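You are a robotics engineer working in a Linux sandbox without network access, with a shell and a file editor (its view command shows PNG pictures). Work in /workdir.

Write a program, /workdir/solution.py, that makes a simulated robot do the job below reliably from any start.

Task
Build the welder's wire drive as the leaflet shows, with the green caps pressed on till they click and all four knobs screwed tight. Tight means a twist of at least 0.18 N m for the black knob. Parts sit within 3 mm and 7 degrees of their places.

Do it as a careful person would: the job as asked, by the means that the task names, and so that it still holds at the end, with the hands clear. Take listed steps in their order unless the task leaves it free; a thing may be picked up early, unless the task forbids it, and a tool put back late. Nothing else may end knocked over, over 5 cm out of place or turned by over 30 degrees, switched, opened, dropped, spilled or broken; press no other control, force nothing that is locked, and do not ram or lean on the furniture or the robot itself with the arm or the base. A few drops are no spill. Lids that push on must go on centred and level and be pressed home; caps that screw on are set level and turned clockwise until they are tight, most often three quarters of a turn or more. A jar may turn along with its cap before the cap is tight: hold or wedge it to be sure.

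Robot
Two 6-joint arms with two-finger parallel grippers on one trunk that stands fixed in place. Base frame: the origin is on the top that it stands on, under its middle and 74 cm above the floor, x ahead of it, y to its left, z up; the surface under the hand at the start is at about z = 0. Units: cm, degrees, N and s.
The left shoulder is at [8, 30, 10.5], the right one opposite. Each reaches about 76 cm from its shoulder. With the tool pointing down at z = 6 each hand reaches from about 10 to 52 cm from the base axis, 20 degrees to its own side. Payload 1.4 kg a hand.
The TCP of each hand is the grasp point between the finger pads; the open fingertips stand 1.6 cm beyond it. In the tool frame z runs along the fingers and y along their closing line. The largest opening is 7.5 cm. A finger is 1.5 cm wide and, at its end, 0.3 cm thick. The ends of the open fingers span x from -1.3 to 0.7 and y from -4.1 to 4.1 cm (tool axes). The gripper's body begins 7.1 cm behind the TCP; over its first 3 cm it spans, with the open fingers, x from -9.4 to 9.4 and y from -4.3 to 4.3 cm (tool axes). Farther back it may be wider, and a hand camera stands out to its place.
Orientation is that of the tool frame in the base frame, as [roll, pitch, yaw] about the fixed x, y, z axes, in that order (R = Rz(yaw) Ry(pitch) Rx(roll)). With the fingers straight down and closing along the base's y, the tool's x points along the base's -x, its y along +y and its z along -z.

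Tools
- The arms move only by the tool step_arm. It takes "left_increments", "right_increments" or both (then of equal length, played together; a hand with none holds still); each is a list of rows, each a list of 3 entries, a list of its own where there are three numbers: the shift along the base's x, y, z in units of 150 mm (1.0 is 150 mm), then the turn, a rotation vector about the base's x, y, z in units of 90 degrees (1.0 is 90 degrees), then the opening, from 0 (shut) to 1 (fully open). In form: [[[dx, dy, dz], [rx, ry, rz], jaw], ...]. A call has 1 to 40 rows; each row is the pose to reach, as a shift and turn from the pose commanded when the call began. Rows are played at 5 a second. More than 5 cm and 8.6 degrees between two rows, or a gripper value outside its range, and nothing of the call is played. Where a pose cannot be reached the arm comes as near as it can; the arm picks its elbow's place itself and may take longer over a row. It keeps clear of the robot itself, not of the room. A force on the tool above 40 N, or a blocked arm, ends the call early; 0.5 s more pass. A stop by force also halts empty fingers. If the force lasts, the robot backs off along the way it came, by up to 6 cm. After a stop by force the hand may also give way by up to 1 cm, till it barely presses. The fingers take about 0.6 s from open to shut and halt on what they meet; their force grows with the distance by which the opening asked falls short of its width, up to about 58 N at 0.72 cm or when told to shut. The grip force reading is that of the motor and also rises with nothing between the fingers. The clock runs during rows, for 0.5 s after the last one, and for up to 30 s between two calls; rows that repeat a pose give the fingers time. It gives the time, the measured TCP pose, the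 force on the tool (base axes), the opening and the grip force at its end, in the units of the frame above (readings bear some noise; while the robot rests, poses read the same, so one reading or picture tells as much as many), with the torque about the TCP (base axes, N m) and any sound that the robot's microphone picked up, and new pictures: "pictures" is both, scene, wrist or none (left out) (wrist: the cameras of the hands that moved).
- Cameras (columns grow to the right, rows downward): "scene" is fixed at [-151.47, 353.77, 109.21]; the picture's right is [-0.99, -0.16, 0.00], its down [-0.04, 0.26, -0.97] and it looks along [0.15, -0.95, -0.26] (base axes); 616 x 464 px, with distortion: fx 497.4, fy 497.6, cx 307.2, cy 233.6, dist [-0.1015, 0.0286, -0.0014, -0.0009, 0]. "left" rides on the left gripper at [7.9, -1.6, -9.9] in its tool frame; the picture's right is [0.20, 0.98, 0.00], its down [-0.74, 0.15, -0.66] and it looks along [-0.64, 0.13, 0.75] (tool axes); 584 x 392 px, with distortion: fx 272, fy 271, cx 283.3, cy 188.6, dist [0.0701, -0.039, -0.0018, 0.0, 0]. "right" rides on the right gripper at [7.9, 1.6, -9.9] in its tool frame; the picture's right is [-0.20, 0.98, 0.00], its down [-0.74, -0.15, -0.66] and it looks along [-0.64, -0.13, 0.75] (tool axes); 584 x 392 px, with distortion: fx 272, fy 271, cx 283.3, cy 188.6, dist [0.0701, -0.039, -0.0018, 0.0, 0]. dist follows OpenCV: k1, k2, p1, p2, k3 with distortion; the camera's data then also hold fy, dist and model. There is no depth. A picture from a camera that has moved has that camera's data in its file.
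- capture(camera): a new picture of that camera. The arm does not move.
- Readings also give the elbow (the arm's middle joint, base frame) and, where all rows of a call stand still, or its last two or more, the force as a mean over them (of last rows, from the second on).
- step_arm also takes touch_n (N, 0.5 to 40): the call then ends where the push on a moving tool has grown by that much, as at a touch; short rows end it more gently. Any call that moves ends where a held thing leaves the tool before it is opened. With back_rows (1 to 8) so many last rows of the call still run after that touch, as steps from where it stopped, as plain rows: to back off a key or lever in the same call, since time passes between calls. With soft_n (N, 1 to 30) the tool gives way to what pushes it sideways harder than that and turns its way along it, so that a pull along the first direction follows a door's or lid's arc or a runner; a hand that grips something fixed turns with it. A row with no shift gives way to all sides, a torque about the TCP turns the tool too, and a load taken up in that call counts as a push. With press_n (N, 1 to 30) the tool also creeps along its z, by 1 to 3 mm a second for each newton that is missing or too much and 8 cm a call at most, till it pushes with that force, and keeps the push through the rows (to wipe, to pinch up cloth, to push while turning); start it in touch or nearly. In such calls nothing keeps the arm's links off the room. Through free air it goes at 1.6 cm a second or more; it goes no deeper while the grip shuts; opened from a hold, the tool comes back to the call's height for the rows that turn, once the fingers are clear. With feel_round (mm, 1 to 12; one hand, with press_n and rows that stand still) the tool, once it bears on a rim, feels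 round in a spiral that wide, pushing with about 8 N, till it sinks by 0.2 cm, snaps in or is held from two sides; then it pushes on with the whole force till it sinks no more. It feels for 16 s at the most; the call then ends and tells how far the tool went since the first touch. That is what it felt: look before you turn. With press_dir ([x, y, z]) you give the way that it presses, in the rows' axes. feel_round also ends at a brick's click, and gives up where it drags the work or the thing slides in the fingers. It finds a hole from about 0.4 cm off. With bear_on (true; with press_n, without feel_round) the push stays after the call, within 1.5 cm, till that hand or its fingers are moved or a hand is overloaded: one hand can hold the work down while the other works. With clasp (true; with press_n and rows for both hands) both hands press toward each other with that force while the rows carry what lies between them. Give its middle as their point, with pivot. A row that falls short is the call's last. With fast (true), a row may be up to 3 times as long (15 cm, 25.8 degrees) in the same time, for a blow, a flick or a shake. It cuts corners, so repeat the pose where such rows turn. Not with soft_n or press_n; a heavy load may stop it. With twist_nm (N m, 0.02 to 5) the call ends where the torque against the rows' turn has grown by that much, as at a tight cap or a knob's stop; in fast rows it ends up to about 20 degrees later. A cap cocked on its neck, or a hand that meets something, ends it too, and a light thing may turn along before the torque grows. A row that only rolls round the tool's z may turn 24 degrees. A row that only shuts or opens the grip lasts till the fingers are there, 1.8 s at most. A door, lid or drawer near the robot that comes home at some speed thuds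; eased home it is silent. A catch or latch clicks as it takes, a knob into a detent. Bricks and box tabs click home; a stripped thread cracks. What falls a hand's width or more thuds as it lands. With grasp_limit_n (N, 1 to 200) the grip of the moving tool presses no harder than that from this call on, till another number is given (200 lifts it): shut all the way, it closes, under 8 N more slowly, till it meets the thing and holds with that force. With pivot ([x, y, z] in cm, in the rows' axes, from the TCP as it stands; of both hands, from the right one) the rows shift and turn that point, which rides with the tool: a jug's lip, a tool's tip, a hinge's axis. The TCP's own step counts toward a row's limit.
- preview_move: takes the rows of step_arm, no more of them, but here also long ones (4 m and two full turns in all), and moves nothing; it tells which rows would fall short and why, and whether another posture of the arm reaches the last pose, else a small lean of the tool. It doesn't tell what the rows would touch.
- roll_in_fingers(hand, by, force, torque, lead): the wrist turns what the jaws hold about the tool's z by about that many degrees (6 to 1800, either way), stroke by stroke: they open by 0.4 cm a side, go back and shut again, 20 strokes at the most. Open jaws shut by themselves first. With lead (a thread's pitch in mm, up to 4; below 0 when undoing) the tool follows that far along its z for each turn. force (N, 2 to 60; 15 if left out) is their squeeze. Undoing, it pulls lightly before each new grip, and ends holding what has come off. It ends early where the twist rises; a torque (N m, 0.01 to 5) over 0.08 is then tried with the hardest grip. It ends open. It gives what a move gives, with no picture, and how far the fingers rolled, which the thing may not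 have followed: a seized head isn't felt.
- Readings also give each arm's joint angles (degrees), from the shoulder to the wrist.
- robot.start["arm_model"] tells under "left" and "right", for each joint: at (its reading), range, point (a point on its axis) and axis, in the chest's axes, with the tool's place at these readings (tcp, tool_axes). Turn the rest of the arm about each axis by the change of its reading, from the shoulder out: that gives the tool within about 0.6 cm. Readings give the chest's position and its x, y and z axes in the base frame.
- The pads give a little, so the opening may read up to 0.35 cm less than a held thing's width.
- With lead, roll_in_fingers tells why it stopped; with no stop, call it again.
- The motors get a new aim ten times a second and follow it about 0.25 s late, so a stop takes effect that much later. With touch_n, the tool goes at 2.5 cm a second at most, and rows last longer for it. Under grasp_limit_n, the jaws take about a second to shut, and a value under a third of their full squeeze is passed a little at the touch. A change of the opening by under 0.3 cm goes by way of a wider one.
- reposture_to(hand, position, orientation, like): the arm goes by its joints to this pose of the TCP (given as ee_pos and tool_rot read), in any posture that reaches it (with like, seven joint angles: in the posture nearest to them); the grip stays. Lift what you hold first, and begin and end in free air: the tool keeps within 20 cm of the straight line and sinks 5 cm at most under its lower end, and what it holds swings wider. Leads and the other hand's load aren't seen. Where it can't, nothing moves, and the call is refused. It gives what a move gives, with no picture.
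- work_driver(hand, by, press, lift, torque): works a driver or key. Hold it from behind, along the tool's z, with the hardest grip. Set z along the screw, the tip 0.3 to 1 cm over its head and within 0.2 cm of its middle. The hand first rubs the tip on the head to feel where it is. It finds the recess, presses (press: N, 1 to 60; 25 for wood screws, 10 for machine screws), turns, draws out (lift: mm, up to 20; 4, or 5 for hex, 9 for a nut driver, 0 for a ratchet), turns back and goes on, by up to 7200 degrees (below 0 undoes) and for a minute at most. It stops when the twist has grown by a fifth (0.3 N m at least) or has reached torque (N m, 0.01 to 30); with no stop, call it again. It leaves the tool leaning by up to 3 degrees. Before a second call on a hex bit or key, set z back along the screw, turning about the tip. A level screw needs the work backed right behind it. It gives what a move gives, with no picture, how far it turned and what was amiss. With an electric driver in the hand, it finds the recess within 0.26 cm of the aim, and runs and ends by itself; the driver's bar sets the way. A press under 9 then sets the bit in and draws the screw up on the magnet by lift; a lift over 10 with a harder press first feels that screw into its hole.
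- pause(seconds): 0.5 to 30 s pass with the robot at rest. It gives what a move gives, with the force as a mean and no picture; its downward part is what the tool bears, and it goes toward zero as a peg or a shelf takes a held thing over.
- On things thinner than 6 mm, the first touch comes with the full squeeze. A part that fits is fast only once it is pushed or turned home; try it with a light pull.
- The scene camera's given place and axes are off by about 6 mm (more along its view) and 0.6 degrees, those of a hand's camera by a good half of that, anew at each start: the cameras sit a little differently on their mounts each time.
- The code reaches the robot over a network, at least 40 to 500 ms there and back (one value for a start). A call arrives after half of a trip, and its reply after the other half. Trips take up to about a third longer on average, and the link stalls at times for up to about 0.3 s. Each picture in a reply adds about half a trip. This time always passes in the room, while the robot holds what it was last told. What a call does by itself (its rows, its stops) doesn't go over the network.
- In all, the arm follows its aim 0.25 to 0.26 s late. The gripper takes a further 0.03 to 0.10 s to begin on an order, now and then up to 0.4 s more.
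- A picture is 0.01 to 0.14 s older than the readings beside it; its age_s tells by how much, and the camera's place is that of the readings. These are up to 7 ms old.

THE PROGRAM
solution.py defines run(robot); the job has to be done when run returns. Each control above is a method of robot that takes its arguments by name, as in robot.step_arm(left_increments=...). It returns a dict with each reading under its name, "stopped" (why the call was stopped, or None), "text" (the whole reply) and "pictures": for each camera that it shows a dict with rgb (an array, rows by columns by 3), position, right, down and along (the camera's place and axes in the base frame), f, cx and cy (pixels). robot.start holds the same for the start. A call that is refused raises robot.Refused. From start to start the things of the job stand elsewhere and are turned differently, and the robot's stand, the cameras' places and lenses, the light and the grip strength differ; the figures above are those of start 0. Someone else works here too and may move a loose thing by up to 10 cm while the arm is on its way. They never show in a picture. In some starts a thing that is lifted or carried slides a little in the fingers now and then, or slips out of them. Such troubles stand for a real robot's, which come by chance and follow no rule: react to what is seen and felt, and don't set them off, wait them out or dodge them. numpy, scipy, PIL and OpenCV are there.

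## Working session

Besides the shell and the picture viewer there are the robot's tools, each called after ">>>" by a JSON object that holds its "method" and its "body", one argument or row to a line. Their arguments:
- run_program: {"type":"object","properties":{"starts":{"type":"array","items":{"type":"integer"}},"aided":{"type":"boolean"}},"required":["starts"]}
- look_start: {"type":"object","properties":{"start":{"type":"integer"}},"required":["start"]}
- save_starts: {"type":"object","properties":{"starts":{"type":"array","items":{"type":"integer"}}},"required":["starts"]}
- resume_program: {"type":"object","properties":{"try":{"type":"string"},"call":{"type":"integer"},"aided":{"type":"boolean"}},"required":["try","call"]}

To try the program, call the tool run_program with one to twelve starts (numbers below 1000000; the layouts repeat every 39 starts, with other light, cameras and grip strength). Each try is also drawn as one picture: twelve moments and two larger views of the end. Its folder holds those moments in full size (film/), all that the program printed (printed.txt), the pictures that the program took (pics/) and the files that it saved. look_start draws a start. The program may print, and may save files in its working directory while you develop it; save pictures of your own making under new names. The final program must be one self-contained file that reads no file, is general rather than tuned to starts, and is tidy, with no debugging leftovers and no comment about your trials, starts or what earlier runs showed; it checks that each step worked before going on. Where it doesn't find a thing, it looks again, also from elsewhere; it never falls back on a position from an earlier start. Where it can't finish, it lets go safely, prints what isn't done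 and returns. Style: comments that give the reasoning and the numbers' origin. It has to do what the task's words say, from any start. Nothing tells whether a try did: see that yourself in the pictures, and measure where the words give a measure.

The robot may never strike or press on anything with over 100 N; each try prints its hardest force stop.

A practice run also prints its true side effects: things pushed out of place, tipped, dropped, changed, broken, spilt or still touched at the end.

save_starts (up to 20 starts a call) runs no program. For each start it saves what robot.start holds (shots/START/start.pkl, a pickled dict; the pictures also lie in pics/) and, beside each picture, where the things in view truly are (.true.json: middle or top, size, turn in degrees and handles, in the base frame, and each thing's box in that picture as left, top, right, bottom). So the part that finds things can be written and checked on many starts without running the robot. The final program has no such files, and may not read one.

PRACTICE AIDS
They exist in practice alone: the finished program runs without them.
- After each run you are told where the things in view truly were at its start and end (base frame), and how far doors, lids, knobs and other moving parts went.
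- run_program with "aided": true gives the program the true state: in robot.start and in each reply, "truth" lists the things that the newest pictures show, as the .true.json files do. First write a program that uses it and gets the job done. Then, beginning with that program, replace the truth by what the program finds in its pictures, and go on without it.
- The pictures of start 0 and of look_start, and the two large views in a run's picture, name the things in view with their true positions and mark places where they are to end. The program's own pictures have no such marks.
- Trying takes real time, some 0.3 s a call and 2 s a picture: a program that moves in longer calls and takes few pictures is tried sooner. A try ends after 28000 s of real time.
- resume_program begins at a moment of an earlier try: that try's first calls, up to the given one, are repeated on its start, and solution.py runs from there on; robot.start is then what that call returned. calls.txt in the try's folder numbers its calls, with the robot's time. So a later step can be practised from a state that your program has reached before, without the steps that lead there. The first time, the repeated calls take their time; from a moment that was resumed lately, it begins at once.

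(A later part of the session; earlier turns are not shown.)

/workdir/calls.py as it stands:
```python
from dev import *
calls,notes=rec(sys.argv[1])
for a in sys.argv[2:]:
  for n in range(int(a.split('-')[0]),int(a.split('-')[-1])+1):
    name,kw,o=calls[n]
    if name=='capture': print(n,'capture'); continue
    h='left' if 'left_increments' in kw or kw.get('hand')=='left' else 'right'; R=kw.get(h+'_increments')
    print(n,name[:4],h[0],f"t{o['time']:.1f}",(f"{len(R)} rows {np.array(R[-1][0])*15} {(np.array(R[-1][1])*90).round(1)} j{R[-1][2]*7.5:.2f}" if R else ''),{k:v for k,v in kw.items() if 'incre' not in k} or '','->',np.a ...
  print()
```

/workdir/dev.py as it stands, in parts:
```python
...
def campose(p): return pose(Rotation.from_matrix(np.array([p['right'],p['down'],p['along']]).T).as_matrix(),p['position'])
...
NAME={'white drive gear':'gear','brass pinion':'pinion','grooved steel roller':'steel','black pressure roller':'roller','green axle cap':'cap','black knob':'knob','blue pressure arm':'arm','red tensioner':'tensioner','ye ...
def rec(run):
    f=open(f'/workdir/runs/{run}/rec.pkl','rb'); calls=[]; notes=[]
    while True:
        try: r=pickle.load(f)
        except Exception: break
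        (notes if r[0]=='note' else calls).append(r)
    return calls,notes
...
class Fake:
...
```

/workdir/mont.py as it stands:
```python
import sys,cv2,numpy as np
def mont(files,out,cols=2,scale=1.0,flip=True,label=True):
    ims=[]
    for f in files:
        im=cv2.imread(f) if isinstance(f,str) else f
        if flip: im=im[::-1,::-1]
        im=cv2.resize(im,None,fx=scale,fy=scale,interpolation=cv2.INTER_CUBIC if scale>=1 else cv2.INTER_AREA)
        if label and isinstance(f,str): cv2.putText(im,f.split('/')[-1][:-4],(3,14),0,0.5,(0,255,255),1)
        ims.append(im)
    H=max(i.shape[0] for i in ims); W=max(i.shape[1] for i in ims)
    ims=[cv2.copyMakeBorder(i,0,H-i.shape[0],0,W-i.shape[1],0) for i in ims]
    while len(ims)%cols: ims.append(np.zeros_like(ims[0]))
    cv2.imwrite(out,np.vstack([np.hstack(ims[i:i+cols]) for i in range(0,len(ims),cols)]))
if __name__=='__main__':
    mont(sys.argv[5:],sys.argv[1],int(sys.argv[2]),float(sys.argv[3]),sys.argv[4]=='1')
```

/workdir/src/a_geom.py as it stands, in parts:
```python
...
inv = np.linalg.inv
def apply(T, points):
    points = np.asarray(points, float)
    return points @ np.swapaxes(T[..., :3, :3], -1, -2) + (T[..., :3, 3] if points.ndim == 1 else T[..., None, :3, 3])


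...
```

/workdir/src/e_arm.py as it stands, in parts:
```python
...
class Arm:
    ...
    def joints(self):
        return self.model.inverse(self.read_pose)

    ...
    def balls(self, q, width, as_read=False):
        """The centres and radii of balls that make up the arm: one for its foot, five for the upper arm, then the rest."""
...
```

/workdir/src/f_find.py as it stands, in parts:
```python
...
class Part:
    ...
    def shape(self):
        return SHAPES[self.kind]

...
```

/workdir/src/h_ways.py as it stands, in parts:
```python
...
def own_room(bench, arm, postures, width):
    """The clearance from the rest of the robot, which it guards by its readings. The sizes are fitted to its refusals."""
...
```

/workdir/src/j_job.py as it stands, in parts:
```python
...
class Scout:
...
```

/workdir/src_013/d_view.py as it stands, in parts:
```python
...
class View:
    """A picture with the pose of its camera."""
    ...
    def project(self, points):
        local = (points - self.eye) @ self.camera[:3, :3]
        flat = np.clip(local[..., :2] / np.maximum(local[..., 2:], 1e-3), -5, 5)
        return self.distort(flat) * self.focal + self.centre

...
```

View /workdir/pics/m.png

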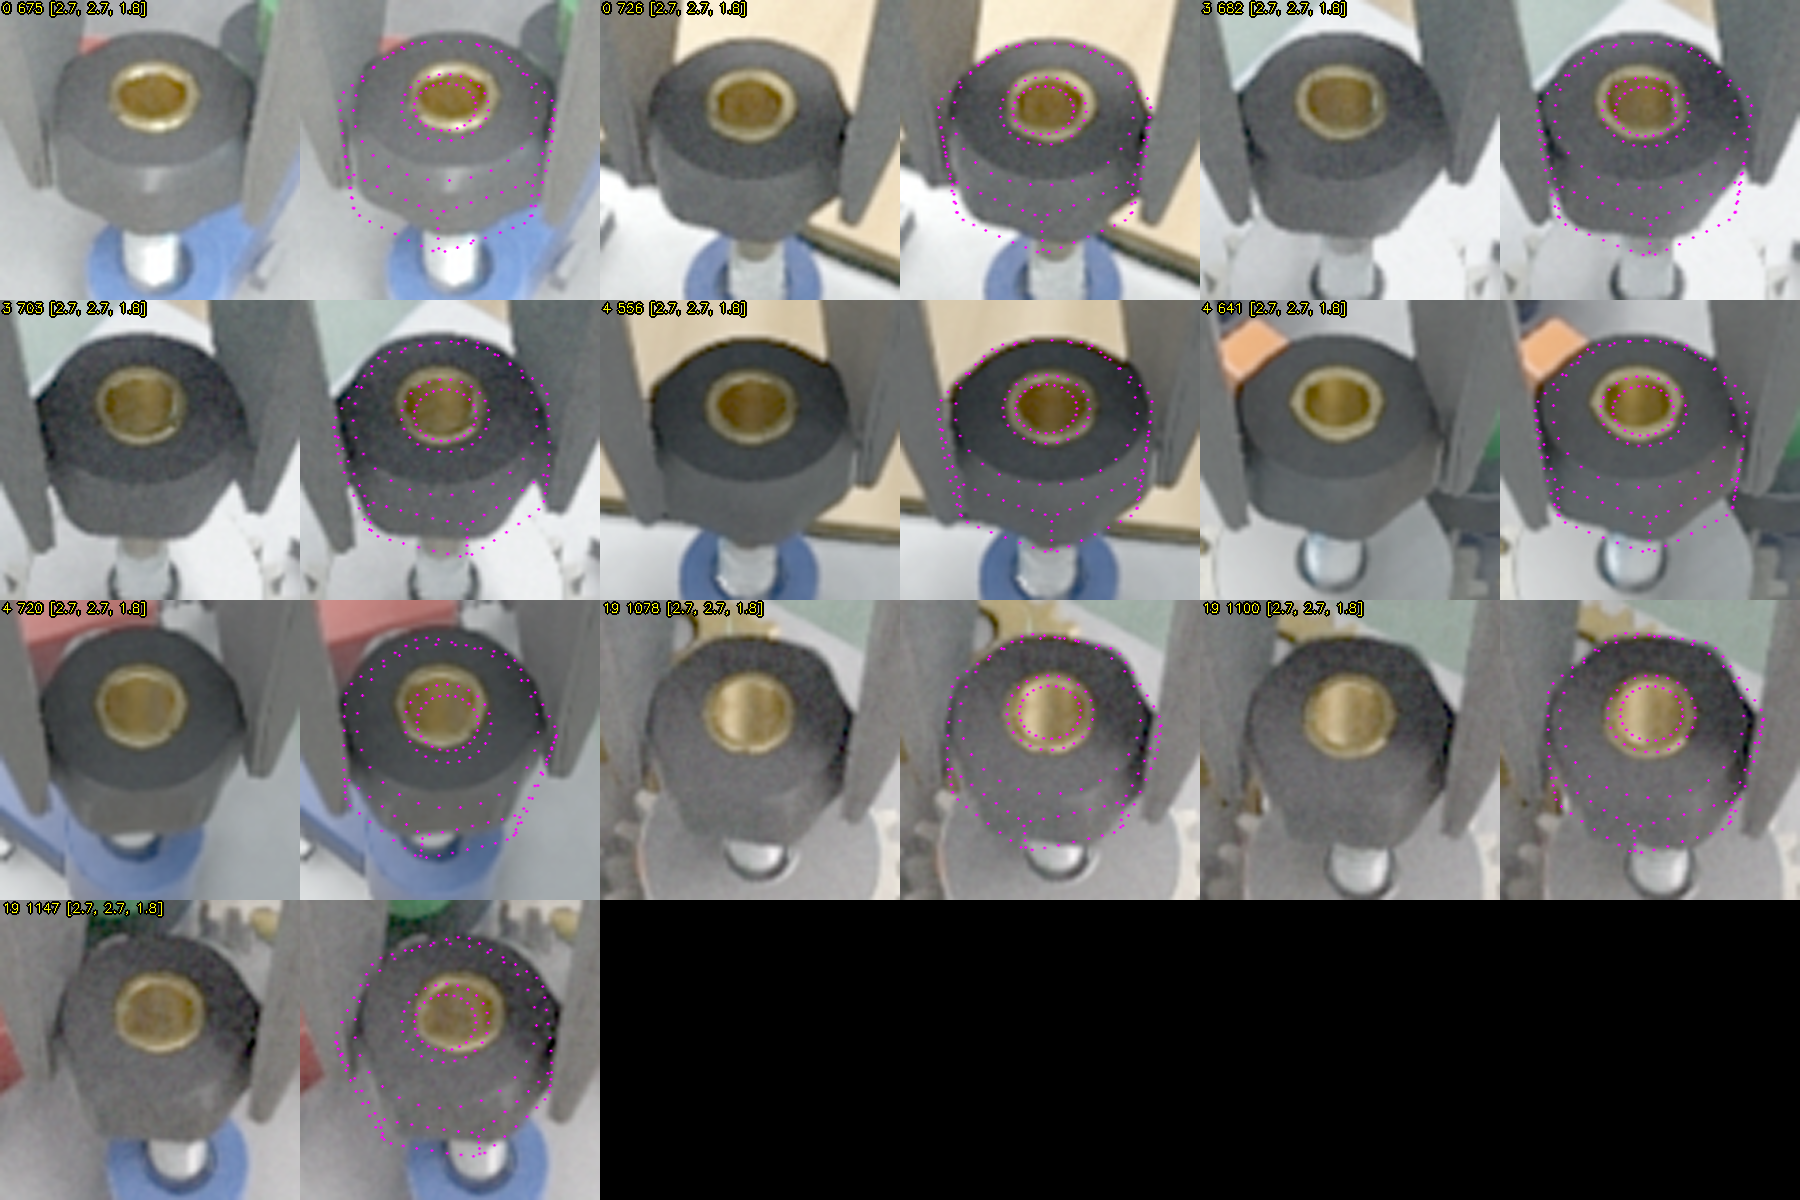

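```bash
cd /workdir/runs && for s in 0 3 19; do echo == $s; grep -B3 -E "fingers missed|blocked" 016_start$s/log.txt | grep -v STATE | cut -c1-200; done; grep -h "force" 016_start19/log.txt | cut -c1-300
```

```text
== 0
326 541s c47 approach yellow [ 11.24 -21.43   1.54] 0 right cost 7.2 lean 16 score 6.8 [0.23 2.84] True TRUE [ 0.02  0.06 -0.14] tilt 0 yaw 106.0
327 543s c47    >> None | right hand out of reach, approached as far as the arm can: row 2 (row 2: the arm would meet the robot's body; short by 0.6 cm and 1.0 degrees)
327 543s c47   at grasp [ 0.13  0.19 -3.5 ]
329 545s c47 TROUBLE the fingers missed the yellow
330 551s c48    >> stopped in row 28 (right hand): the arm was blocked (forearm on something outside); the commanded pose is now the measured one | the right forearm leant on something, up to 20 N
330 551s c48 TROUBLE the right arm was stopped on its way: stopped in row 28 (right hand): the arm was blocked (forearm on something outside); the commanded pose is now the measured one
--
333 562s c50 approach yellow [ 11.13 -21.38   1.48] 0 left cost 8.9 lean 39 score 7.5 [0.16 1.18] True TRUE [ 0.13  0.01 -0.08] tilt 0 yaw 106.0
334 563s c50    >> None | left hand out of reach, approached as far as the arm can: row 1 (row 1: the arm would meet the robot's body; short by 0.7 cm and 0.0 degrees)
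334 563s c50   at grasp [-0.43 -0.03 -4.43]
336 565s c50 TROUBLE the fingers missed the yellow
336 565s c50 search yellow
340 584s c51    >> stopped in row 29 (right hand): the arm was blocked (forearm on something outside); the commanded pose is now the measured one | the right forearm leant on something, up to 23 N
340 584s c51 TROUBLE the right arm was stopped on its way: stopped in row 29 (right hand): the arm was blocked (forearm on something outside); the commanded pose is now the measured one
--
422 699s c58 approach steel [17.73 21.25  0.53] 0 left cost 4.3 lean 1 score 8.4 [0.18 5.47] False TRUE [-0.01  0.06  0.07] tilt 0 yaw -131.0
424 702s c58    >> None | left hand out of reach, approached as far as the arm can: row 2 (row 2: the arm would meet the robot's body; short by 0.5 cm and 0.0 degrees)
424 702s c58   at grasp [ 0.    0.21 -0.64]
426 704s c58 TROUBLE the fingers missed the steel
== 3
126 267s c27 approach gear [20.48 16.41  1.27] 0 right cost 3.9 lean 16 score 14.9 [0.16 0.46] False TRUE [-0.03 -0.06 -0.07] tilt 16 yaw -58.0
129 271s c27   at grasp [-0.02 -0.08 -0.86]
131 273s c27 TROUBLE the fingers missed the gear
--
491 804s c58 approach roller [ 52.59 -54.39   0.6 ] 0 right cost 5.2 lean 17 score 6.1 [1.22 2.99] False TRUE [-0.15  0.26  0.  ] tilt 0 yaw 34.0
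493 806s c59 approach roller [ 52.66 -54.31   0.68] 0 right cost 4.7 lean 17 score 6.2 [0.13 1.84] False TRUE [-0.23  0.17 -0.08] tilt 0 yaw 34.0
498 812s c59   at grasp [-0.21 -0.13 -0.7 ]
500 814s c59 TROUBLE the fingers missed the roller
== 19
206 436s c34 approach arm [18.41 31.98  1.56] 0 left cost 6.0 lean 24 score 8.5 [0.8  3.32] False TRUE [-0.13 -0.18  0.14] tilt 0 yaw 96.0
208 439s c34    >> None | left hand out of reach, approached as far as the arm can: row 1 (row 1: the arm would meet the robot's body; short by 0.4 cm and 0.0 degrees)
208 439s c34   at grasp [ 0.06 -0.1  -1.51]
210 441s c34 TROUBLE the fingers missed the arm
--
394 748s c49 approach yellow [ 17.03 -52.36   0.97] 1 right cost 3.9 lean 90 score 4.9 [ 3.8  96.89] False TRUE [ 0.02  0.28 -0.37] tilt 90 yaw -80.0
395 754s c50    >> None | the right forearm leant on something, up to 8 N
396 754s c50 approach yellow [ 16.79 -52.32   1.14] 1 right cost 14.4 lean 38 score 4.5 [0.3  0.93] True TRUE [ 0.26  0.25 -0.54] tilt 90 yaw -80.0
397 756s c50    >> stopped in row 3 (right hand): the arm was blocked; the commanded pose is now the measured one | the right forearm leant on something, up to 19 N
397 756s c50   at grasp [-0.21  0.03 -3.06]
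399 758s c50 TROUBLE the fingers missed the yellow
--
462 874s c57 approach yellow [ 26.15 -45.87   1.05] 1 right cost 12.8 lean 39 score 6.0 [0.35 3.05] True TRUE [ 0.03  0.03 -0.45] tilt 90 yaw 138.0
464 877s c57   at grasp [-0.17 -0.05 -1.09]
466 880s c57 TROUBLE the fingers missed the yellow
--
487 917s c59 approach yellow [  7.99 -52.11   1.11] 1 right cost 10.9 lean 47 score 6.6 [ 0.25 10.11] True TRUE [ 0.15  0.1  -0.51] tilt 90 yaw 94.0
489 920s c60 approach yellow [  8.   -52.13   0.99] 1 right cost 13.1 lean 41 score 5.5 [0.15 2.06] True TRUE [ 0.15  0.12 -0.39] tilt 90 yaw 94.0
491 923s c60   at grasp [-0.06 -0.13 -0.85]
493 926s c60 TROUBLE the fingers missed the yellow
--
513 954s c62 approach yellow [ 17.94 -52.11   0.99] 1 right cost 13.0 lean 41 score 5.0 [0.09 2.15] True TRUE [ 0.03  0.18 -0.39] tilt 90 yaw 139.0
519 962s c62    >> stopped in row 2 (right hand): the force on the tool passed its limit at 40 N (the readings are from after the stop); the commanded pose is now the measured one | 
519 962s c62   at grasp [ 0.11 -0.33 -0.77]
521 964s c62 TROUBLE the fingers missed the yellow
519 962s c62    >> stopped in row 2 (right hand): the force on the tool passed its limit at 40 N (the readings are from after the stop); the commanded pose is now the measured one | 
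```

```bash
cd /workdir; python3 calls.py 016_start0 325-331 339-340 421-424 | cut -c1-220; python3 calls.py 016_start3 125-129 492-498 | cut -c1-200
```

```text
325 step r t541.2 22 rows [-22.39  10.62 -34.72] [-80.7  63.3  81.2] j2.70  -> [ 11.47 -19.35   7.58] [178.4 -15.4 -74.2] w 2.72 0.1 F [0.2, 1.7, 0.4] [0.04, 0.03, 0.0] 
326 capture
327 step r t542.8 3 rows [ 0.3  -0.7  -2.63] [-0.5 -0.4  2.8] j2.70  -> [ 11.55 -19.81   6.45] [178.1 -15.8 -73. ] w 2.72 0.0 F [-1.0, 1.2, 0.5] [-0.06, 0.02, -0.02] 
328 step r t543.6 1 rows [0. 0. 0.] [0. 0. 0.] j2.70  -> [ 11.52 -19.8    6.46] [178.1 -15.8 -72.9] w 2.72 0.0 F [0.4, 0.5, 0.8] [-0.02, 0.01, -0.04] 
329 step r t544.6 2 rows [0.09 0.45 0.93] [-0.4 -0.6  1.7] j2.70  -> [ 11.61 -19.36   7.2 ] [178.8 -16.6 -71. ] w 2.72 0.0 F [0.5, -1.6, -1.1] [0.1, 0.04, 0.02] 
330 step r t551.4 28 rows [-0.31 -1.05  0.26] [ 13.6  -9.7 -89.5] j5.50  -> [ 12.01 -19.73   9.34] [ 178.3    3.9 -160.2] w 5.53 0.0 F [-0.2, 0.5, -0.3] [-0.01, -0.03, -0.03] stopped in row 28 (right hand): the arm was b
331 step r t556.5 16 rows [ 21.88 -10.27  32.77] [ 10.9 -70.6 -18.3] j5.50  -> [ 33.98 -29.89  41.89] [178.8  75.1 178.9] w 5.53 0.0 F [-0.2, 1.3, -0.1] [-0.01, 0.05, -0.07] 

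339 capture
340 step r t583.7 31 rows [-2.33 -5.76 -8.36] [  9.4 -41.9 132.2] j2.70  -> [ 14.74 -15.55  14.92] [-173.8   13.2  -76.8] w 2.74 0.1 F [0.9, -0.9, -2.2] [0.0, 0.02, 0.05] stopped in row 29 (right hand): the arm was block

421 step l t699.3 11 rows [-14.35   7.26  -6.24] [  0.3   2.2 -39.6] j5.20  -> [16.7  21.82  6.43] [-179.6    4.1   49.8] w 5.24 0.1 F [0.4, 0.1, 0.4] [0.04, -0.02, 0.03] 
422 capture
423 step l t700.9 3 rows [-0.09 -0.14 -2.81] [-1.  -0.1 -5.4] j5.20  -> [16.55 21.74  3.64] [179.6   4.4  44.9] w 5.24 0.0 F [1.5, 0.9, 0.2] [0.03, -0.03, -0.01] 
424 step l t701.9 2 rows [-0.01 -0.08 -1.81] [-0.  -0.  -0.6] j5.20  -> [16.6  21.65  2.29] [179.4   4.8  43.9] w 5.24 0.1 F [-1.0, -0.1, 0.7] [0.06, 0.0, 0.01] 

125 step r t267.1 39 rows [-11.83  33.91  -5.05] [  15.5   -2.6 -101.4] j6.40  -> [17.43 15.68  7.57] [-178.   -14.4    1. ] w 6.43 0.0 F [-0.6, -3.0, -0.5] [-0.02, 0.02, 0.02] 
126 capture
127 step r t269.1 3 rows [ 0.81  0.05 -2.77] [-0.4  0.2 -0.1] j6.40  -> [18.1  15.82  5.09] [-178.1  -14.4    1.3] w 6.43 0.0 F [-1.0, 3.3, 1.4] [-0.09, -0.01, -0.05] 
128 step r t269.9 1 rows [ 0.12 -0.08 -0.45] [-0.4  0.1 -0.2] j6.40  -> [18.18 15.72  4.59] [-178.6  -14.4    1.3] w 6.43 0.1 F [0.1, 0.4, 0.5] [0.0, -0.01, -0.01] 
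129 step r t270.9 2 rows [ 0.36  0.12 -1.28] [ 0.4 -0.1  0.2] j6.40  -> [18.45 15.85  3.73] [-178.6  -14.4    1.5] w 6.43 0.1 F [-1.5, 0.1, 1.7] [0.04, 0.08, 0.01] 

492 step r t805.8 5 rows [-0.01  1.12  0.22] [ 0.2 -0.4 -2.9] j4.50  -> [ 51.01 -54.32   5.66] [179.1  16.8 147.2] w 4.46 0.2 F [7.8, -4.3, 0.4] [0.03, 0.07, 0.02] 
493 capture
494 step r t807.9 3 rows [ 0.69 -0.37 -2.39] [-0.6 -0.7  1.7] j4.50  -> [ 51.83 -54.79   3.94] [179.3  18.4 148.7] w 4.46 0.1 F [5.9, -3.8, 1.3] [0.04, 0.06, 0.01] 
495 step r t808.7 1 rows [-0.14  0.07 -0.46] [0.1 0.3 0.4] j4.50  -> [ 51.61 -54.8    3.22] [179.5  17.7 149.5] w 4.46 0.0 F [-3.9, 2.6, -0.4] [-0.01, -0.02, 0.0] 
496 step r t809.5 1 rows [0.08 0.08 0.26] [-0.1 -0.4 -0.3] j4.50  -> [ 51.71 -54.75   3.17] [179.4  18.1 149.3] w 4.46 0.0 F [0.0, -0.3, 0.2] [-0.01, 0.03, 0.05] 
497 step r t810.4 1 rows [-0.02  0.03  0.31] [ 0.1  0.  -0.1] j4.50  -> [ 51.82 -54.8    3.63] [179.4  18.4 149.3] w 4.46 0.1 F [-1.2, 1.7, -0.2] [-0.02, -0.06, -0.02] 
498 step r t811.6 3 rows [ 0.36 -0.39 -2.22] [0.1 0.4 0. ] j4.50  -> [ 52.09 -55.12   2.5 ] [179.3  18.6 148.9] w 4.46 0.0 F [5.0, -2.9, 3.3] [-0.17, 0.07, -0.07] 
```

```bash
cd /workdir && python3 calls.py 016_start19 205-208 393-397 461-464 512-519 | cut -c1-200; awk '$1>=372 && $1<=566' runs/016_start19/log.txt | grep -E "approach|set down|TROUBLE|fit_in" | cut -c1-190
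```

```text
205 step l t435.8 21 rows [-19.42  -4.49 -36.16] [ 69.5  80.  -64.4] j3.70  -> [14.66 25.4   6.01] [-176.4  -22.4   94. ] w 3.72 0.1 F [0.9, 0.4, -0.2] [-0.02, -0.01, 0.01] 
206 capture
207 step l t438.0 3 rows [ 0.55  0.96 -2.43] [ 0.6 -2.9  1.5] j3.70  -> [15.04 26.46  3.62] [-179.3  -23.    96.6] w 3.72 0.2 F [-0.4, -1.3, 0.5] [0.05, -0.01, 0.05] 
208 step l t438.9 2 rows [-0.06  0.71 -1.66] [-0. -0. -0.] j3.70  -> [14.93 26.66  3.27] [-179.3  -23.2   96.6] w 3.72 0.0 F [-0.2, 0.5, 1.0] [-0.01, 0.07, -0.01] 

393 step r t748.5 20 rows [4.45 2.33 0.71] [-36.3  47.5  82.2] j2.70  -> [ 21.   -52.86   8.03] [-175.3    8.    89.5] w 2.68 0.1 F [-2.9, 3.7, -2.0] [0.08, -0.02, 0.03] 
394 capture
395 step r t753.9 18 rows [-5.67 -2.26 -2.29] [-19.8 -29.7  96.8] j5.50  -> [ 15.42 -55.22   6.19] [-179.3   39.  -172.4] w 5.47 0.1 F [-0.3, 2.9, 1.0] [0.04, 0.02, 0.02] 
396 capture
397 step r t756.0 3 rows [ 1.39  0.42 -2.24] [ 0.5  0.1 -0.8] j5.50  -> [ 16.07 -54.99   4.96] [ 179.9   39.  -173.1] w 5.47 0.0 F [-0.5, -0.7, -0.3] [-0.02, 0.01, 0.0] stopped in row 3 (right hand): 

461 step r t874.0 28 rows [ 1.43  3.89 -2.07] [ 20.6  25.9 176.8] j5.50  -> [ 29.45 -44.77   4.8 ] [ 179.9  -36.3 -136.6] w 5.5 0.0 F [-0.3, 0.2, 0.4] [0.0, -0.06, 0.0] 
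462 capture
463 step r t876.1 3 rows [-1.11 -0.95 -1.9 ] [-2.9 -0.7  0.3] j5.50  -> [ 28.44 -45.45   3.  ] [-177.5  -38.1 -137.6] w 5.5 0.0 F [0.1, -0.3, 0.5] [0.06, 0.04, -0.02] 
464 step r t877.4 2 rows [-0.76 -0.86 -1.39] [-0.  -0.1  0. ] j5.50  -> [ 28.29 -45.94   2.25] [-177.1  -36.5 -137.3] w 5.49 0.2 F [6.0, 1.5, 6.0] [0.8, -0.24, -0.21] 

512 step r t954.1 10 rows [ 1.49  3.33 -1.83] [-31.7  32.6  -1.3] j5.50  -> [ 21.79 -51.02   5.12] [-175.6  -37.4 -136.9] w 5.49 0.1 F [-0.3, -0.1, 0.5] [0.01, 0.02, 0.02] 
513 capture
514 step r t956.2 3 rows [-1.04 -1.32 -2.11] [-2.1  0.6 -0.2] j5.50  -> [ 20.88 -52.28   3.  ] [-174.   -39.2 -138. ] w 5.49 0.0 F [1.8, 0.7, 1.6] [0.15, 0.0, -0.09] 
515 step r t957.2 1 rows [-0.18 -0.04 -0.24] [0.1 0.4 0. ] j5.50  -> [ 20.89 -52.3    2.98] [-174.2  -39.2 -137.7] w 5.47 0.0 F [0.7, 1.7, 3.3] [0.37, -0.07, -0.15] 
516 step r t958.2 1 rows [-0.19 -0.01 -0.22] [-0.   0.3 -0.2] j5.50  -> [ 20.9  -52.32   2.95] [-174.2  -39.2 -137.6] w 5.47 0.1 F [1.3, 1.9, 6.1] [0.75, -0.3, -0.13] 
517 step r t959.1 1 rows [-0.2   0.01 -0.19] [-0.   0.3 -0.3] j5.50  -> [ 20.93 -52.37   2.95] [-174.1  -39.2 -137.6] w 5.47 0.0 F [5.0, 1.6, 7.9] [0.91, -0.33, -0.28] 
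518 step r t960.1 1 rows [-0.23  0.06 -0.19] [ 0.   0.4 -0.3] j5.50  -> [ 20.87 -52.33   2.94] [-174.4  -39.3 -137.6] w 5.47 0.1 F [1.3, 3.3, 9.4] [1.11, -0.5, -0.3] 
519 step r t961.5 2 rows [-0.51 -0.84 -1.32] [ 0.2 -0.3  0.6] j5.50  -> [ 20.49 -53.15   2.07] [-174.4  -38.7 -137.1] w 5.49 0.1 F [0.2, 0.1, -1.0] [-0.01, 0.02, 0.0] stopped in row 2 (right hand): th

373 706s c47 approach yellow [ 19.3  -17.23   0.67] 2 right cost 4.0 lean 91 score 2.9 [ 2.37 90.7 ] False TRUE [-0.02 -0.13 -0.07] tilt 90 yaw 89.0
375 716s c48 approach yellow [ 19.51 -17.32   0.58] 2 right cost 14.6 lean 38 score 1.7 [0.26 0.78] True TRUE [-0.24 -0.04  0.02] tilt 90 yaw 89.0
388 737s c48   set down [ 17.78 -51.61   1.12] [-0.01 -0.01  1.05] [-2.1, 4.8, 13.5]
394 748s c49 approach yellow [ 17.03 -52.36   0.97] 1 right cost 3.9 lean 90 score 4.9 [ 3.8  96.89] False TRUE [ 0.02  0.28 -0.37] tilt 90 yaw -80.0
396 754s c50 approach yellow [ 16.79 -52.32   1.14] 1 right cost 14.4 lean 38 score 4.5 [0.3  0.93] True TRUE [ 0.26  0.25 -0.54] tilt 90 yaw -80.0
399 758s c50 TROUBLE the fingers missed the yellow
402 768s c51 approach yellow [46.65 11.23  2.49] 0 left cost 5.9 lean 9 score 7.9 [0.28 1.1 ] True TRUE [-0.03  0.14 -0.19] tilt 0 yaw 116.0
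414 786s c52   set down [12.07  5.38  0.09] [ 0.08 -0.05  0.07] [1.2, -2.8, 2.0]
421 803s c54 approach yellow [11.99  6.12  1.26] 0 right cost 3.3 lean 1 score 5.1 [0.26 3.33] False TRUE [ 0.05 -0.27  0.14] tilt 0 yaw 95.0
428 811s c54 fit_in cost 1.2 lean 4 [ 41.  15.  97.  70.  91. -45.]
441 834s c55 TROUBLE the yellow is not where it was
443 843s c56 approach yellow [ 23.62 -54.91   1.17] 1 right cost 17.0 lean 14 score 4.4 [0.25 1.53] True TRUE [ 0.08  0.11 -0.57] tilt 90 yaw -79.0
456 862s c57   set down [ 25.35 -47.23   0.75] [ 0.05 -0.12  0.15] [-0.1, -1.5, 4.3]
462 874s c57 approach yellow [ 26.15 -45.87   1.05] 1 right cost 12.8 lean 39 score 6.0 [0.35 3.05] True TRUE [ 0.03  0.03 -0.45] tilt 90 yaw 138.0
466 880s c57 TROUBLE the fingers missed the yellow
468 887s c58 approach yellow [ 26.19 -45.9    1.03] 1 right cost 17.4 lean 13 score 4.7 [0.05 0.27] True TRUE [-0.01  0.06 -0.43] tilt 90 yaw 138.0
481 904s c59   set down [  6.61 -52.57   0.73] [ 0.02 -0.17  0.15] [-0.4, -0.4, 3.5]
487 917s c59 approach yellow [  7.99 -52.11   1.11] 1 right cost 10.9 lean 47 score 6.6 [ 0.25 10.11] True TRUE [ 0.15  0.1  -0.51] tilt 90 yaw 94.0
489 920s c60 approach yellow [  8.   -52.13   0.99] 1 right cost 13.1 lean 41 score 5.5 [0.15 2.06] True TRUE [ 0.15  0.12 -0.39] tilt 90 yaw 94.0
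493 926s c60 TROUBLE the fingers missed the yellow
495 930s c61 approach yellow [  7.96 -52.1    1.12] 1 right cost 17.9 lean 8 score 4.3 [0.22 4.67] True TRUE [ 0.18  0.09 -0.52] tilt 90 yaw 94.0
507 946s c62   set down [ 17.44 -53.39   0.95] [ 0.03 -0.19  0.28] [0.7, -1.6, 6.5]
513 954s c62 approach yellow [ 17.94 -52.11   0.99] 1 right cost 13.0 lean 41 score 5.0 [0.09 2.15] True TRUE [ 0.03  0.18 -0.39] tilt 90 yaw 139.0
521 964s c62 TROUBLE the fingers missed the yellow
525 976s c64 approach yellow [ 18.   -52.08   1.09] 1 right cost 14.2 lean 38 score 3.3 [0.59 1.61] True TRUE [-0.03  0.13 -0.49] tilt 90 yaw 139.0
539 995s c64   set down [ 25.84 -46.53   0.74] [ 0.07 -0.06  0.63] [-6.7, 6.3, 18.2]
545 1005s c65 approach yellow [ 25.84 -46.23   1.57] 0 right cost 4.2 lean 9 score 8.4 [0.62 6.98] False TRUE [ 0.01  0.21 -0.17] tilt 0 yaw 94.0
552 1014s c65 fit_in cost 1.4 lean 5 [ 54.  36.  64.  75.  85. -33.]
```

```bash
cd /workdir && cat > t24.py <<'E'
from dev import *
for run,ns in (('016_start0',(327,330,334,340,424)),('016_start19',(208,395,397))):
    calls,notes=rec(run); s=Scout(Fake(calls[0][2]))
    for n in ns:
        name,kw,o=calls[n]; a=s.bench.arms['left_increments' in kw]; s.link.reply=o
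        P,R=a.balls(a.joints[None],round(a.width),True)
        print(run,n,a.name,a.joints.round(),'elbow',o[a.name+'_elbow'],'wrist',P[0,11].round(),P[0,13].round(),'own',own_room(s.bench,a,a.joints[None],round(a.width)))
    T={}
    for c in calls:
        for t in c[2].get('truth') or []:
            if t['name'] not in NAME: T[t['name'],round(t['centre'][0]/5),round(t['centre'][1]/5)]=t
    for t in T.values(): print('   ',t['name'],t['centre'],t.get('size'),t.get('yaw'))
E
python3 t24.py; ls runs/016_start19/film | head -20
```

```text
016_start0 327 right [ 79. -11. 133.  73.  96. -27.] elbow [5.5, -32.9, 36.41] wrist [10. -9. 28.] [10. -8. 20.] own [2.27]
016_start0 330 right [ 50. -31. 134.  73.  90.  30.] elbow [-1.39, -38.8, 33.21] wrist [ 15. -19.  34.] [ 18. -16.  27.] own [2.46]
016_start0 334 left [85. 23. 95. 23. 93. 10.] elbow [7.09, 17.79, 34.81] wrist [ 9. -7. 29.] [ 10. -14.  25.] own [3.39]
016_start0 340 right [ 65. -28. 119.  74.  87. -37.] elbow [1.5, -39.4, 33.79] wrist [ 12. -17.  39.] [ 15. -12.  33.] own [6.92]
016_start0 424 left [ 51. -30. 149.  60.  85. -85.] elbow [-1.09, 38.72, 33.41] wrist [14. 20. 27.] [17. 17. 19.] own [1.87]
    drive parts board [34.5, 40.0, 0.5] [22.0, 28.0, 0.9] -90.0
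    red tape gun [50.9, -35.0, 2.9] [30.7, 12.5, 5.8] 0.0
    wire drive body [33.2, 15.6, 4.9] [21.0, 19.5, 9.8] -93.0
    drive parts board [33.8, -9.3, 0.5] [22.0, 28.0, 0.9] -91.0
    leaflet [62.9, 9.6, 13.3] [42.0, 19.3, 26.5] -91.0
    contact tip box [53.5, 70.0, 1.4] [7.0, 4.5, 2.8] -90.0
    fixture plate [33.5, 15.0, -27.0] [30.0, 18.0, 11.9] -90.0
    gas nozzle box [61.5, 70.0, 1.8] [9.0, 3.5, 3.5] -90.0
    drive roller box [69.5, 70.0, 1.6] [5.5, 5.0, 3.2] -90.0
    brown carton back bottom flap [28.4, -26.5, -31.9] None None
    orange spatter blanket [24.5, 88.9, 2.3] None None
    spares board [30.5, 53.0, -32.1] [12.0, 12.0, 1.7] -90.0
    brown carton left bottom flap [28.8, -9.5, -32.2] None None
    red blanket tray [58.0, 105.0, 1.5] [26.0, 26.0, 3.0] -90.0
    blanket weight [32.4, 108.5, 2.3] [4.0, 4.0, 4.6] -90.0
    torch neck stand [29.5, 38.0, -27.4] [12.0, 12.0, 11.1] -90.0
    yellow scrap tray [30.5, 68.0, -31.6] [11.0, 11.0, 2.8] -90.0
016_start19 208 left [ 53.  -8. 143.  66. 101. -28.] elbow [4.9, 31.51, 36.6] wrist [18. 14. 24.] [19. 13. 15.] own [1.08]
016_start19 395 right [-85.   0. 121.  60.  51. -92.] elbow [6.19, -32.1, 36.89] wrist [  8. -56.  29.] [  9. -60.  22.] own [9.43]
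016_start19 397 right [-83.   1. 123.  56.  51. -90.] elbow [6.3, -32.51, 36.9] wrist [  9. -56.  28.] [ 10. -60.  21.] own [9.06]
    drive parts board [34.5, -30.0, 0.5] [22.0, 28.0, 0.9] -90.0
    drive parts board [34.5, 20.0, 0.5] [22.0, 28.0, 0.9] -90.0
    contact tip box [53.5, 50.0, 1.4] [7.0, 4.5, 2.8] -90.0
    wire drive body [33.5, -5.0, 4.9] [21.0, 19.5, 9.8] -90.0
    gas nozzle box [61.5, 50.0, 1.8] [9.0, 3.5, 3.5] -90.0
    push-on nozzle [29.5, 18.0, -22.5] [2.8, 2.8, 8.0] -90.0
    drive roller box [69.5, 50.0, 1.6] [5.5, 5.0, 3.2] -90.0
    orange spatter blanket [24.5, 68.9, 2.3] None None
    leaflet [63.4, 22.0, -19.7] [42.0, 19.3, 26.5] -90.0
    leaflet [62.9, -8.0, 13.3] [42.0, 19.3, 26.5] -91.0
    spares board [30.5, 33.0, -32.1] [12.0, 12.0, 1.7] -90.0
    red tape gun [50.9, -55.0, 2.9] [30.7, 12.5, 5.8] 0.0
    torch neck stand [29.5, 18.0, -27.4] [12.0, 12.0, 11.1] -90.0
    brown carton back wall [36.5, -46.5, -31.9] None None
    brown carton back bottom flap [28.4, -46.5, -31.9] None None
    red blanket tray [58.0, 85.0, 1.5] [26.0, 26.0, 3.0] -90.0
    blanket weight [32.4, 88.5, 2.3] [4.0, 4.0, 4.6] -90.0
    blanket weight [17.9, 88.5, 2.3] [4.0, 4.0, 4.6] -90.0
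    fixture plate [33.5, -5.0, -27.0] [30.0, 18.0, 11.9] -90.0
    brown carton front bottom flap [28.4, -32.5, -32.8] None None
    brown carton left bottom flap [28.8, -29.5, -32.2] None None
    blanket weight [25.1, 89.3, 2.3] [4.0, 4.0, 4.6] -90.0
00_0s.png
01_64s.png
02_136s.png
03_229s.png
04_362s.png
05_560s.png
06_859s.png
07_1074s.png
08_1347s.png
09_1668s.png
10_2061s.png
11_2450s.png
```

```bash
cd /workdir && python3 - <<'E'
from dev import *
ims=[]
for run in ('016_start0','016_start19'):
    calls,_=rec(run); p=calls[0][2]['pictures']['scene']; v=View(p,campose(p)); c=v.project(np.array([15,-25,10.])).astype(int); print(c)
    im=np.pad(p['rgb'][:,:,::-1],((100,100),(100,100),(0,0)))[c[1]+100-60:c[1]+100+60,c[0]+100-80:c[0]+100+80]; ims.append(cv2.resize(im,(800,600),interpolation=cv2.INTER_CUBIC))
for run in ('016_start0','016_start19'):
    im=cv2.imread(f'runs/{run}/map.png'); im=cv2.resize(im,(800,int(800*im.shape[0]/im.shape[1]))); ims.append(np.pad(im,((0,600-len(im)),(0,0),(0,0))))
os.remove('pics/m.png'); cv2.imwrite('pics/m.png',np.vstack([np.hstack(ims[:2]),np.hstack(ims[2:])[:360]]))
E
```

```text
[181 223]
[197 166]
```

View /workdir/pics/m.png

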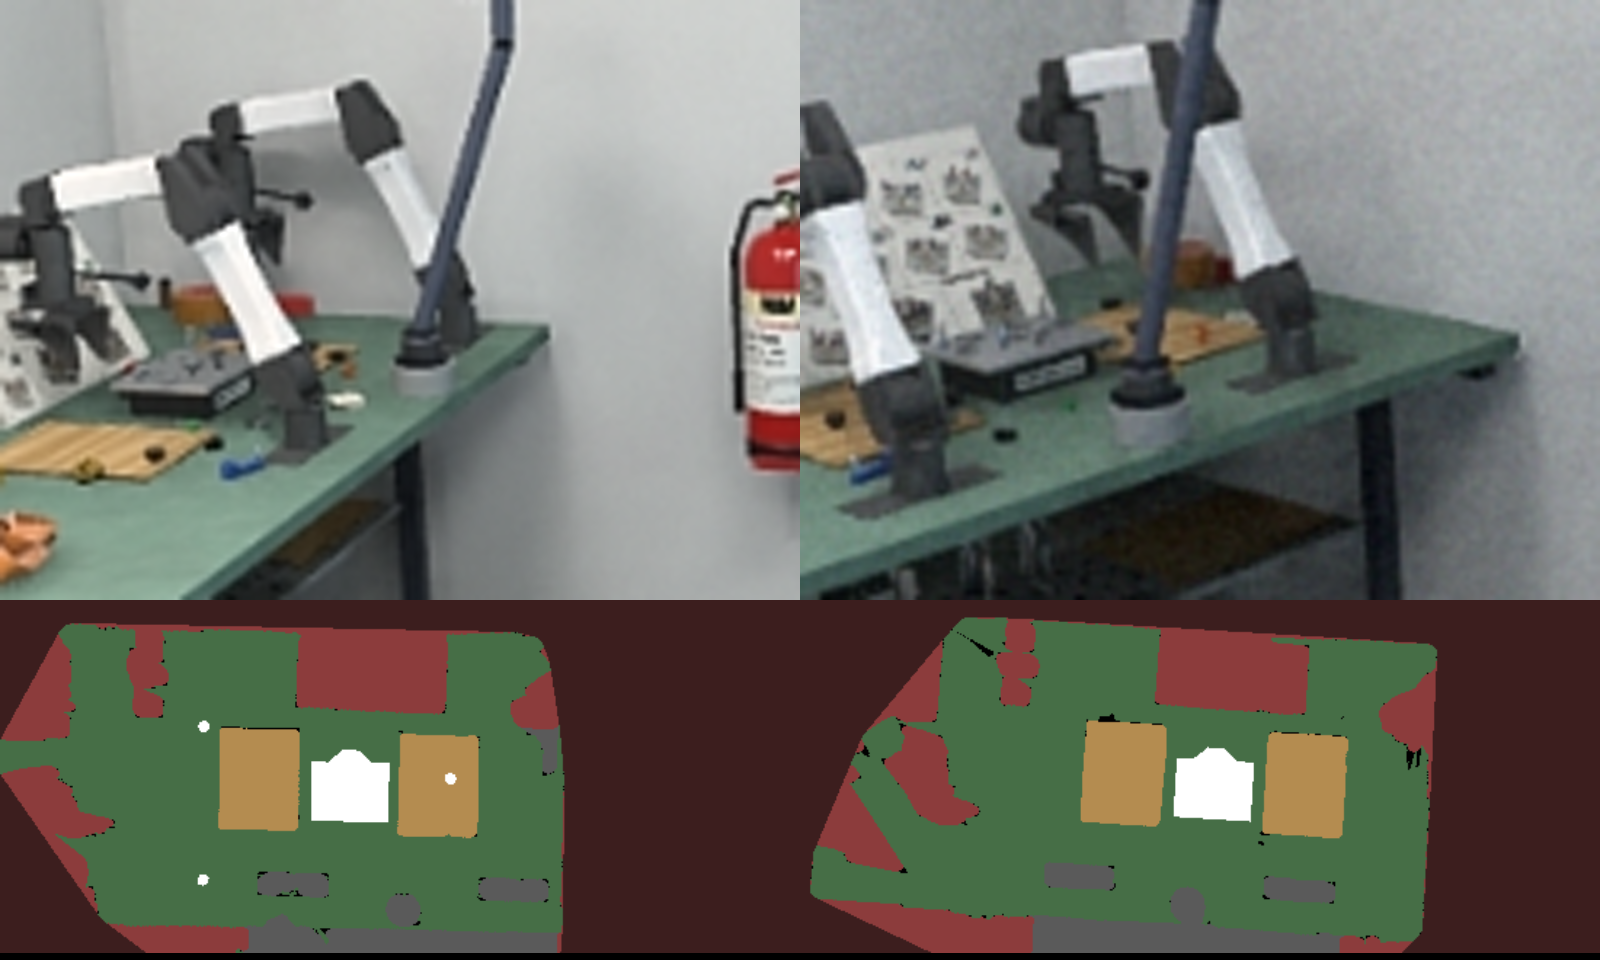

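```bash
cd /workdir && python3 see.py 016_start19 441 462 468 489 513 522 && cp pics/m.png pics/m1.png && python3 see.py 016_start0 204 206 208 210 239 && cp pics/m.png pics/m2.png; python3 - <<'E'
from dev import *
calls,notes=rec('016_start19')
for n in (441,513,523,525,545):
    print(n,[(NAME[t['name']],t['centre']) for t in calls[n][2].get('truth') or [] if t['name'] in NAME and t['centre'][1]<-25])
s=Scout(Fake(calls[0][2])); m=s.bench.arms[0].model; print(m.at,m.points,m.axes,m.tool,m.range,apply(inv(m.tool),m.points),m.wrist)
E
```

```text
441 [('roller', [52.4, -38.5, 0.6]), ('yellow', [25.9, -56.3, 0.6]), ('knob', [48.6, -44.6, 0.9])]
513 [('roller', [52.4, -38.5, 0.6]), ('yellow', [20.0, -53.8, 0.6]), ('knob', [48.6, -44.6, 0.9])]
523 [('roller', [52.4, -38.5, 0.6]), ('yellow', [20.0, -53.8, 0.6]), ('orange', [24.0, -30.5, 2.3]), ('knob', [35.3, -28.5, 1.8]), ('knob', [48.6, -44.6, 0.9])]
525 [('roller', [52.4, -38.5, 0.6]), ('yellow', [20.0, -53.8, 0.6]), ('knob', [48.6, -44.6, 0.9])]
545 [('roller', [52.4, -38.5, 0.6]), ('yellow', [27.5, -47.4, 1.4]), ('knob', [48.6, -44.6, 0.9])]
[ 0.33 26.49 73.51 81.68 89.75  0.54] [[  6.01 -29.98   6.43]
 [  8.01 -29.97  10.52]
 [ 19.78 -29.9   34.15]
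 [ 44.95 -29.75  35.81]
 [ 48.69 -29.73  28.3 ]
 [ 44.63 -29.74  24.88]] [[ 0.    0.    1.  ]
 [-0.01  1.    0.  ]
 [-0.01  1.    0.  ]
 [-0.01  1.    0.  ]
 [-1.   -0.01  0.03]
 [-0.03  0.   -1.  ]] [[ -1.     0.    -0.03  39.85]
 [  0.     1.     0.   -29.67]
 [  0.03   0.    -1.    11.92]
 [  0.     0.     0.     1.  ]] [[-148.  173.]
 [ -88.  118.]
 [   2.  175.]
 [ -88.   88.]
 [   2.  178.]
 [-118.  118.]] [[ 33.66  -0.46   6.47]
 [ 31.78  -0.42   2.33]
 [ 20.71  -0.21 -21.64]
 [ -4.4    0.04 -24.03]
 [ -8.36   0.04 -16.63]
 [ -4.4    0.   -13.09]] [ -4.4    0.   -16.63]
```

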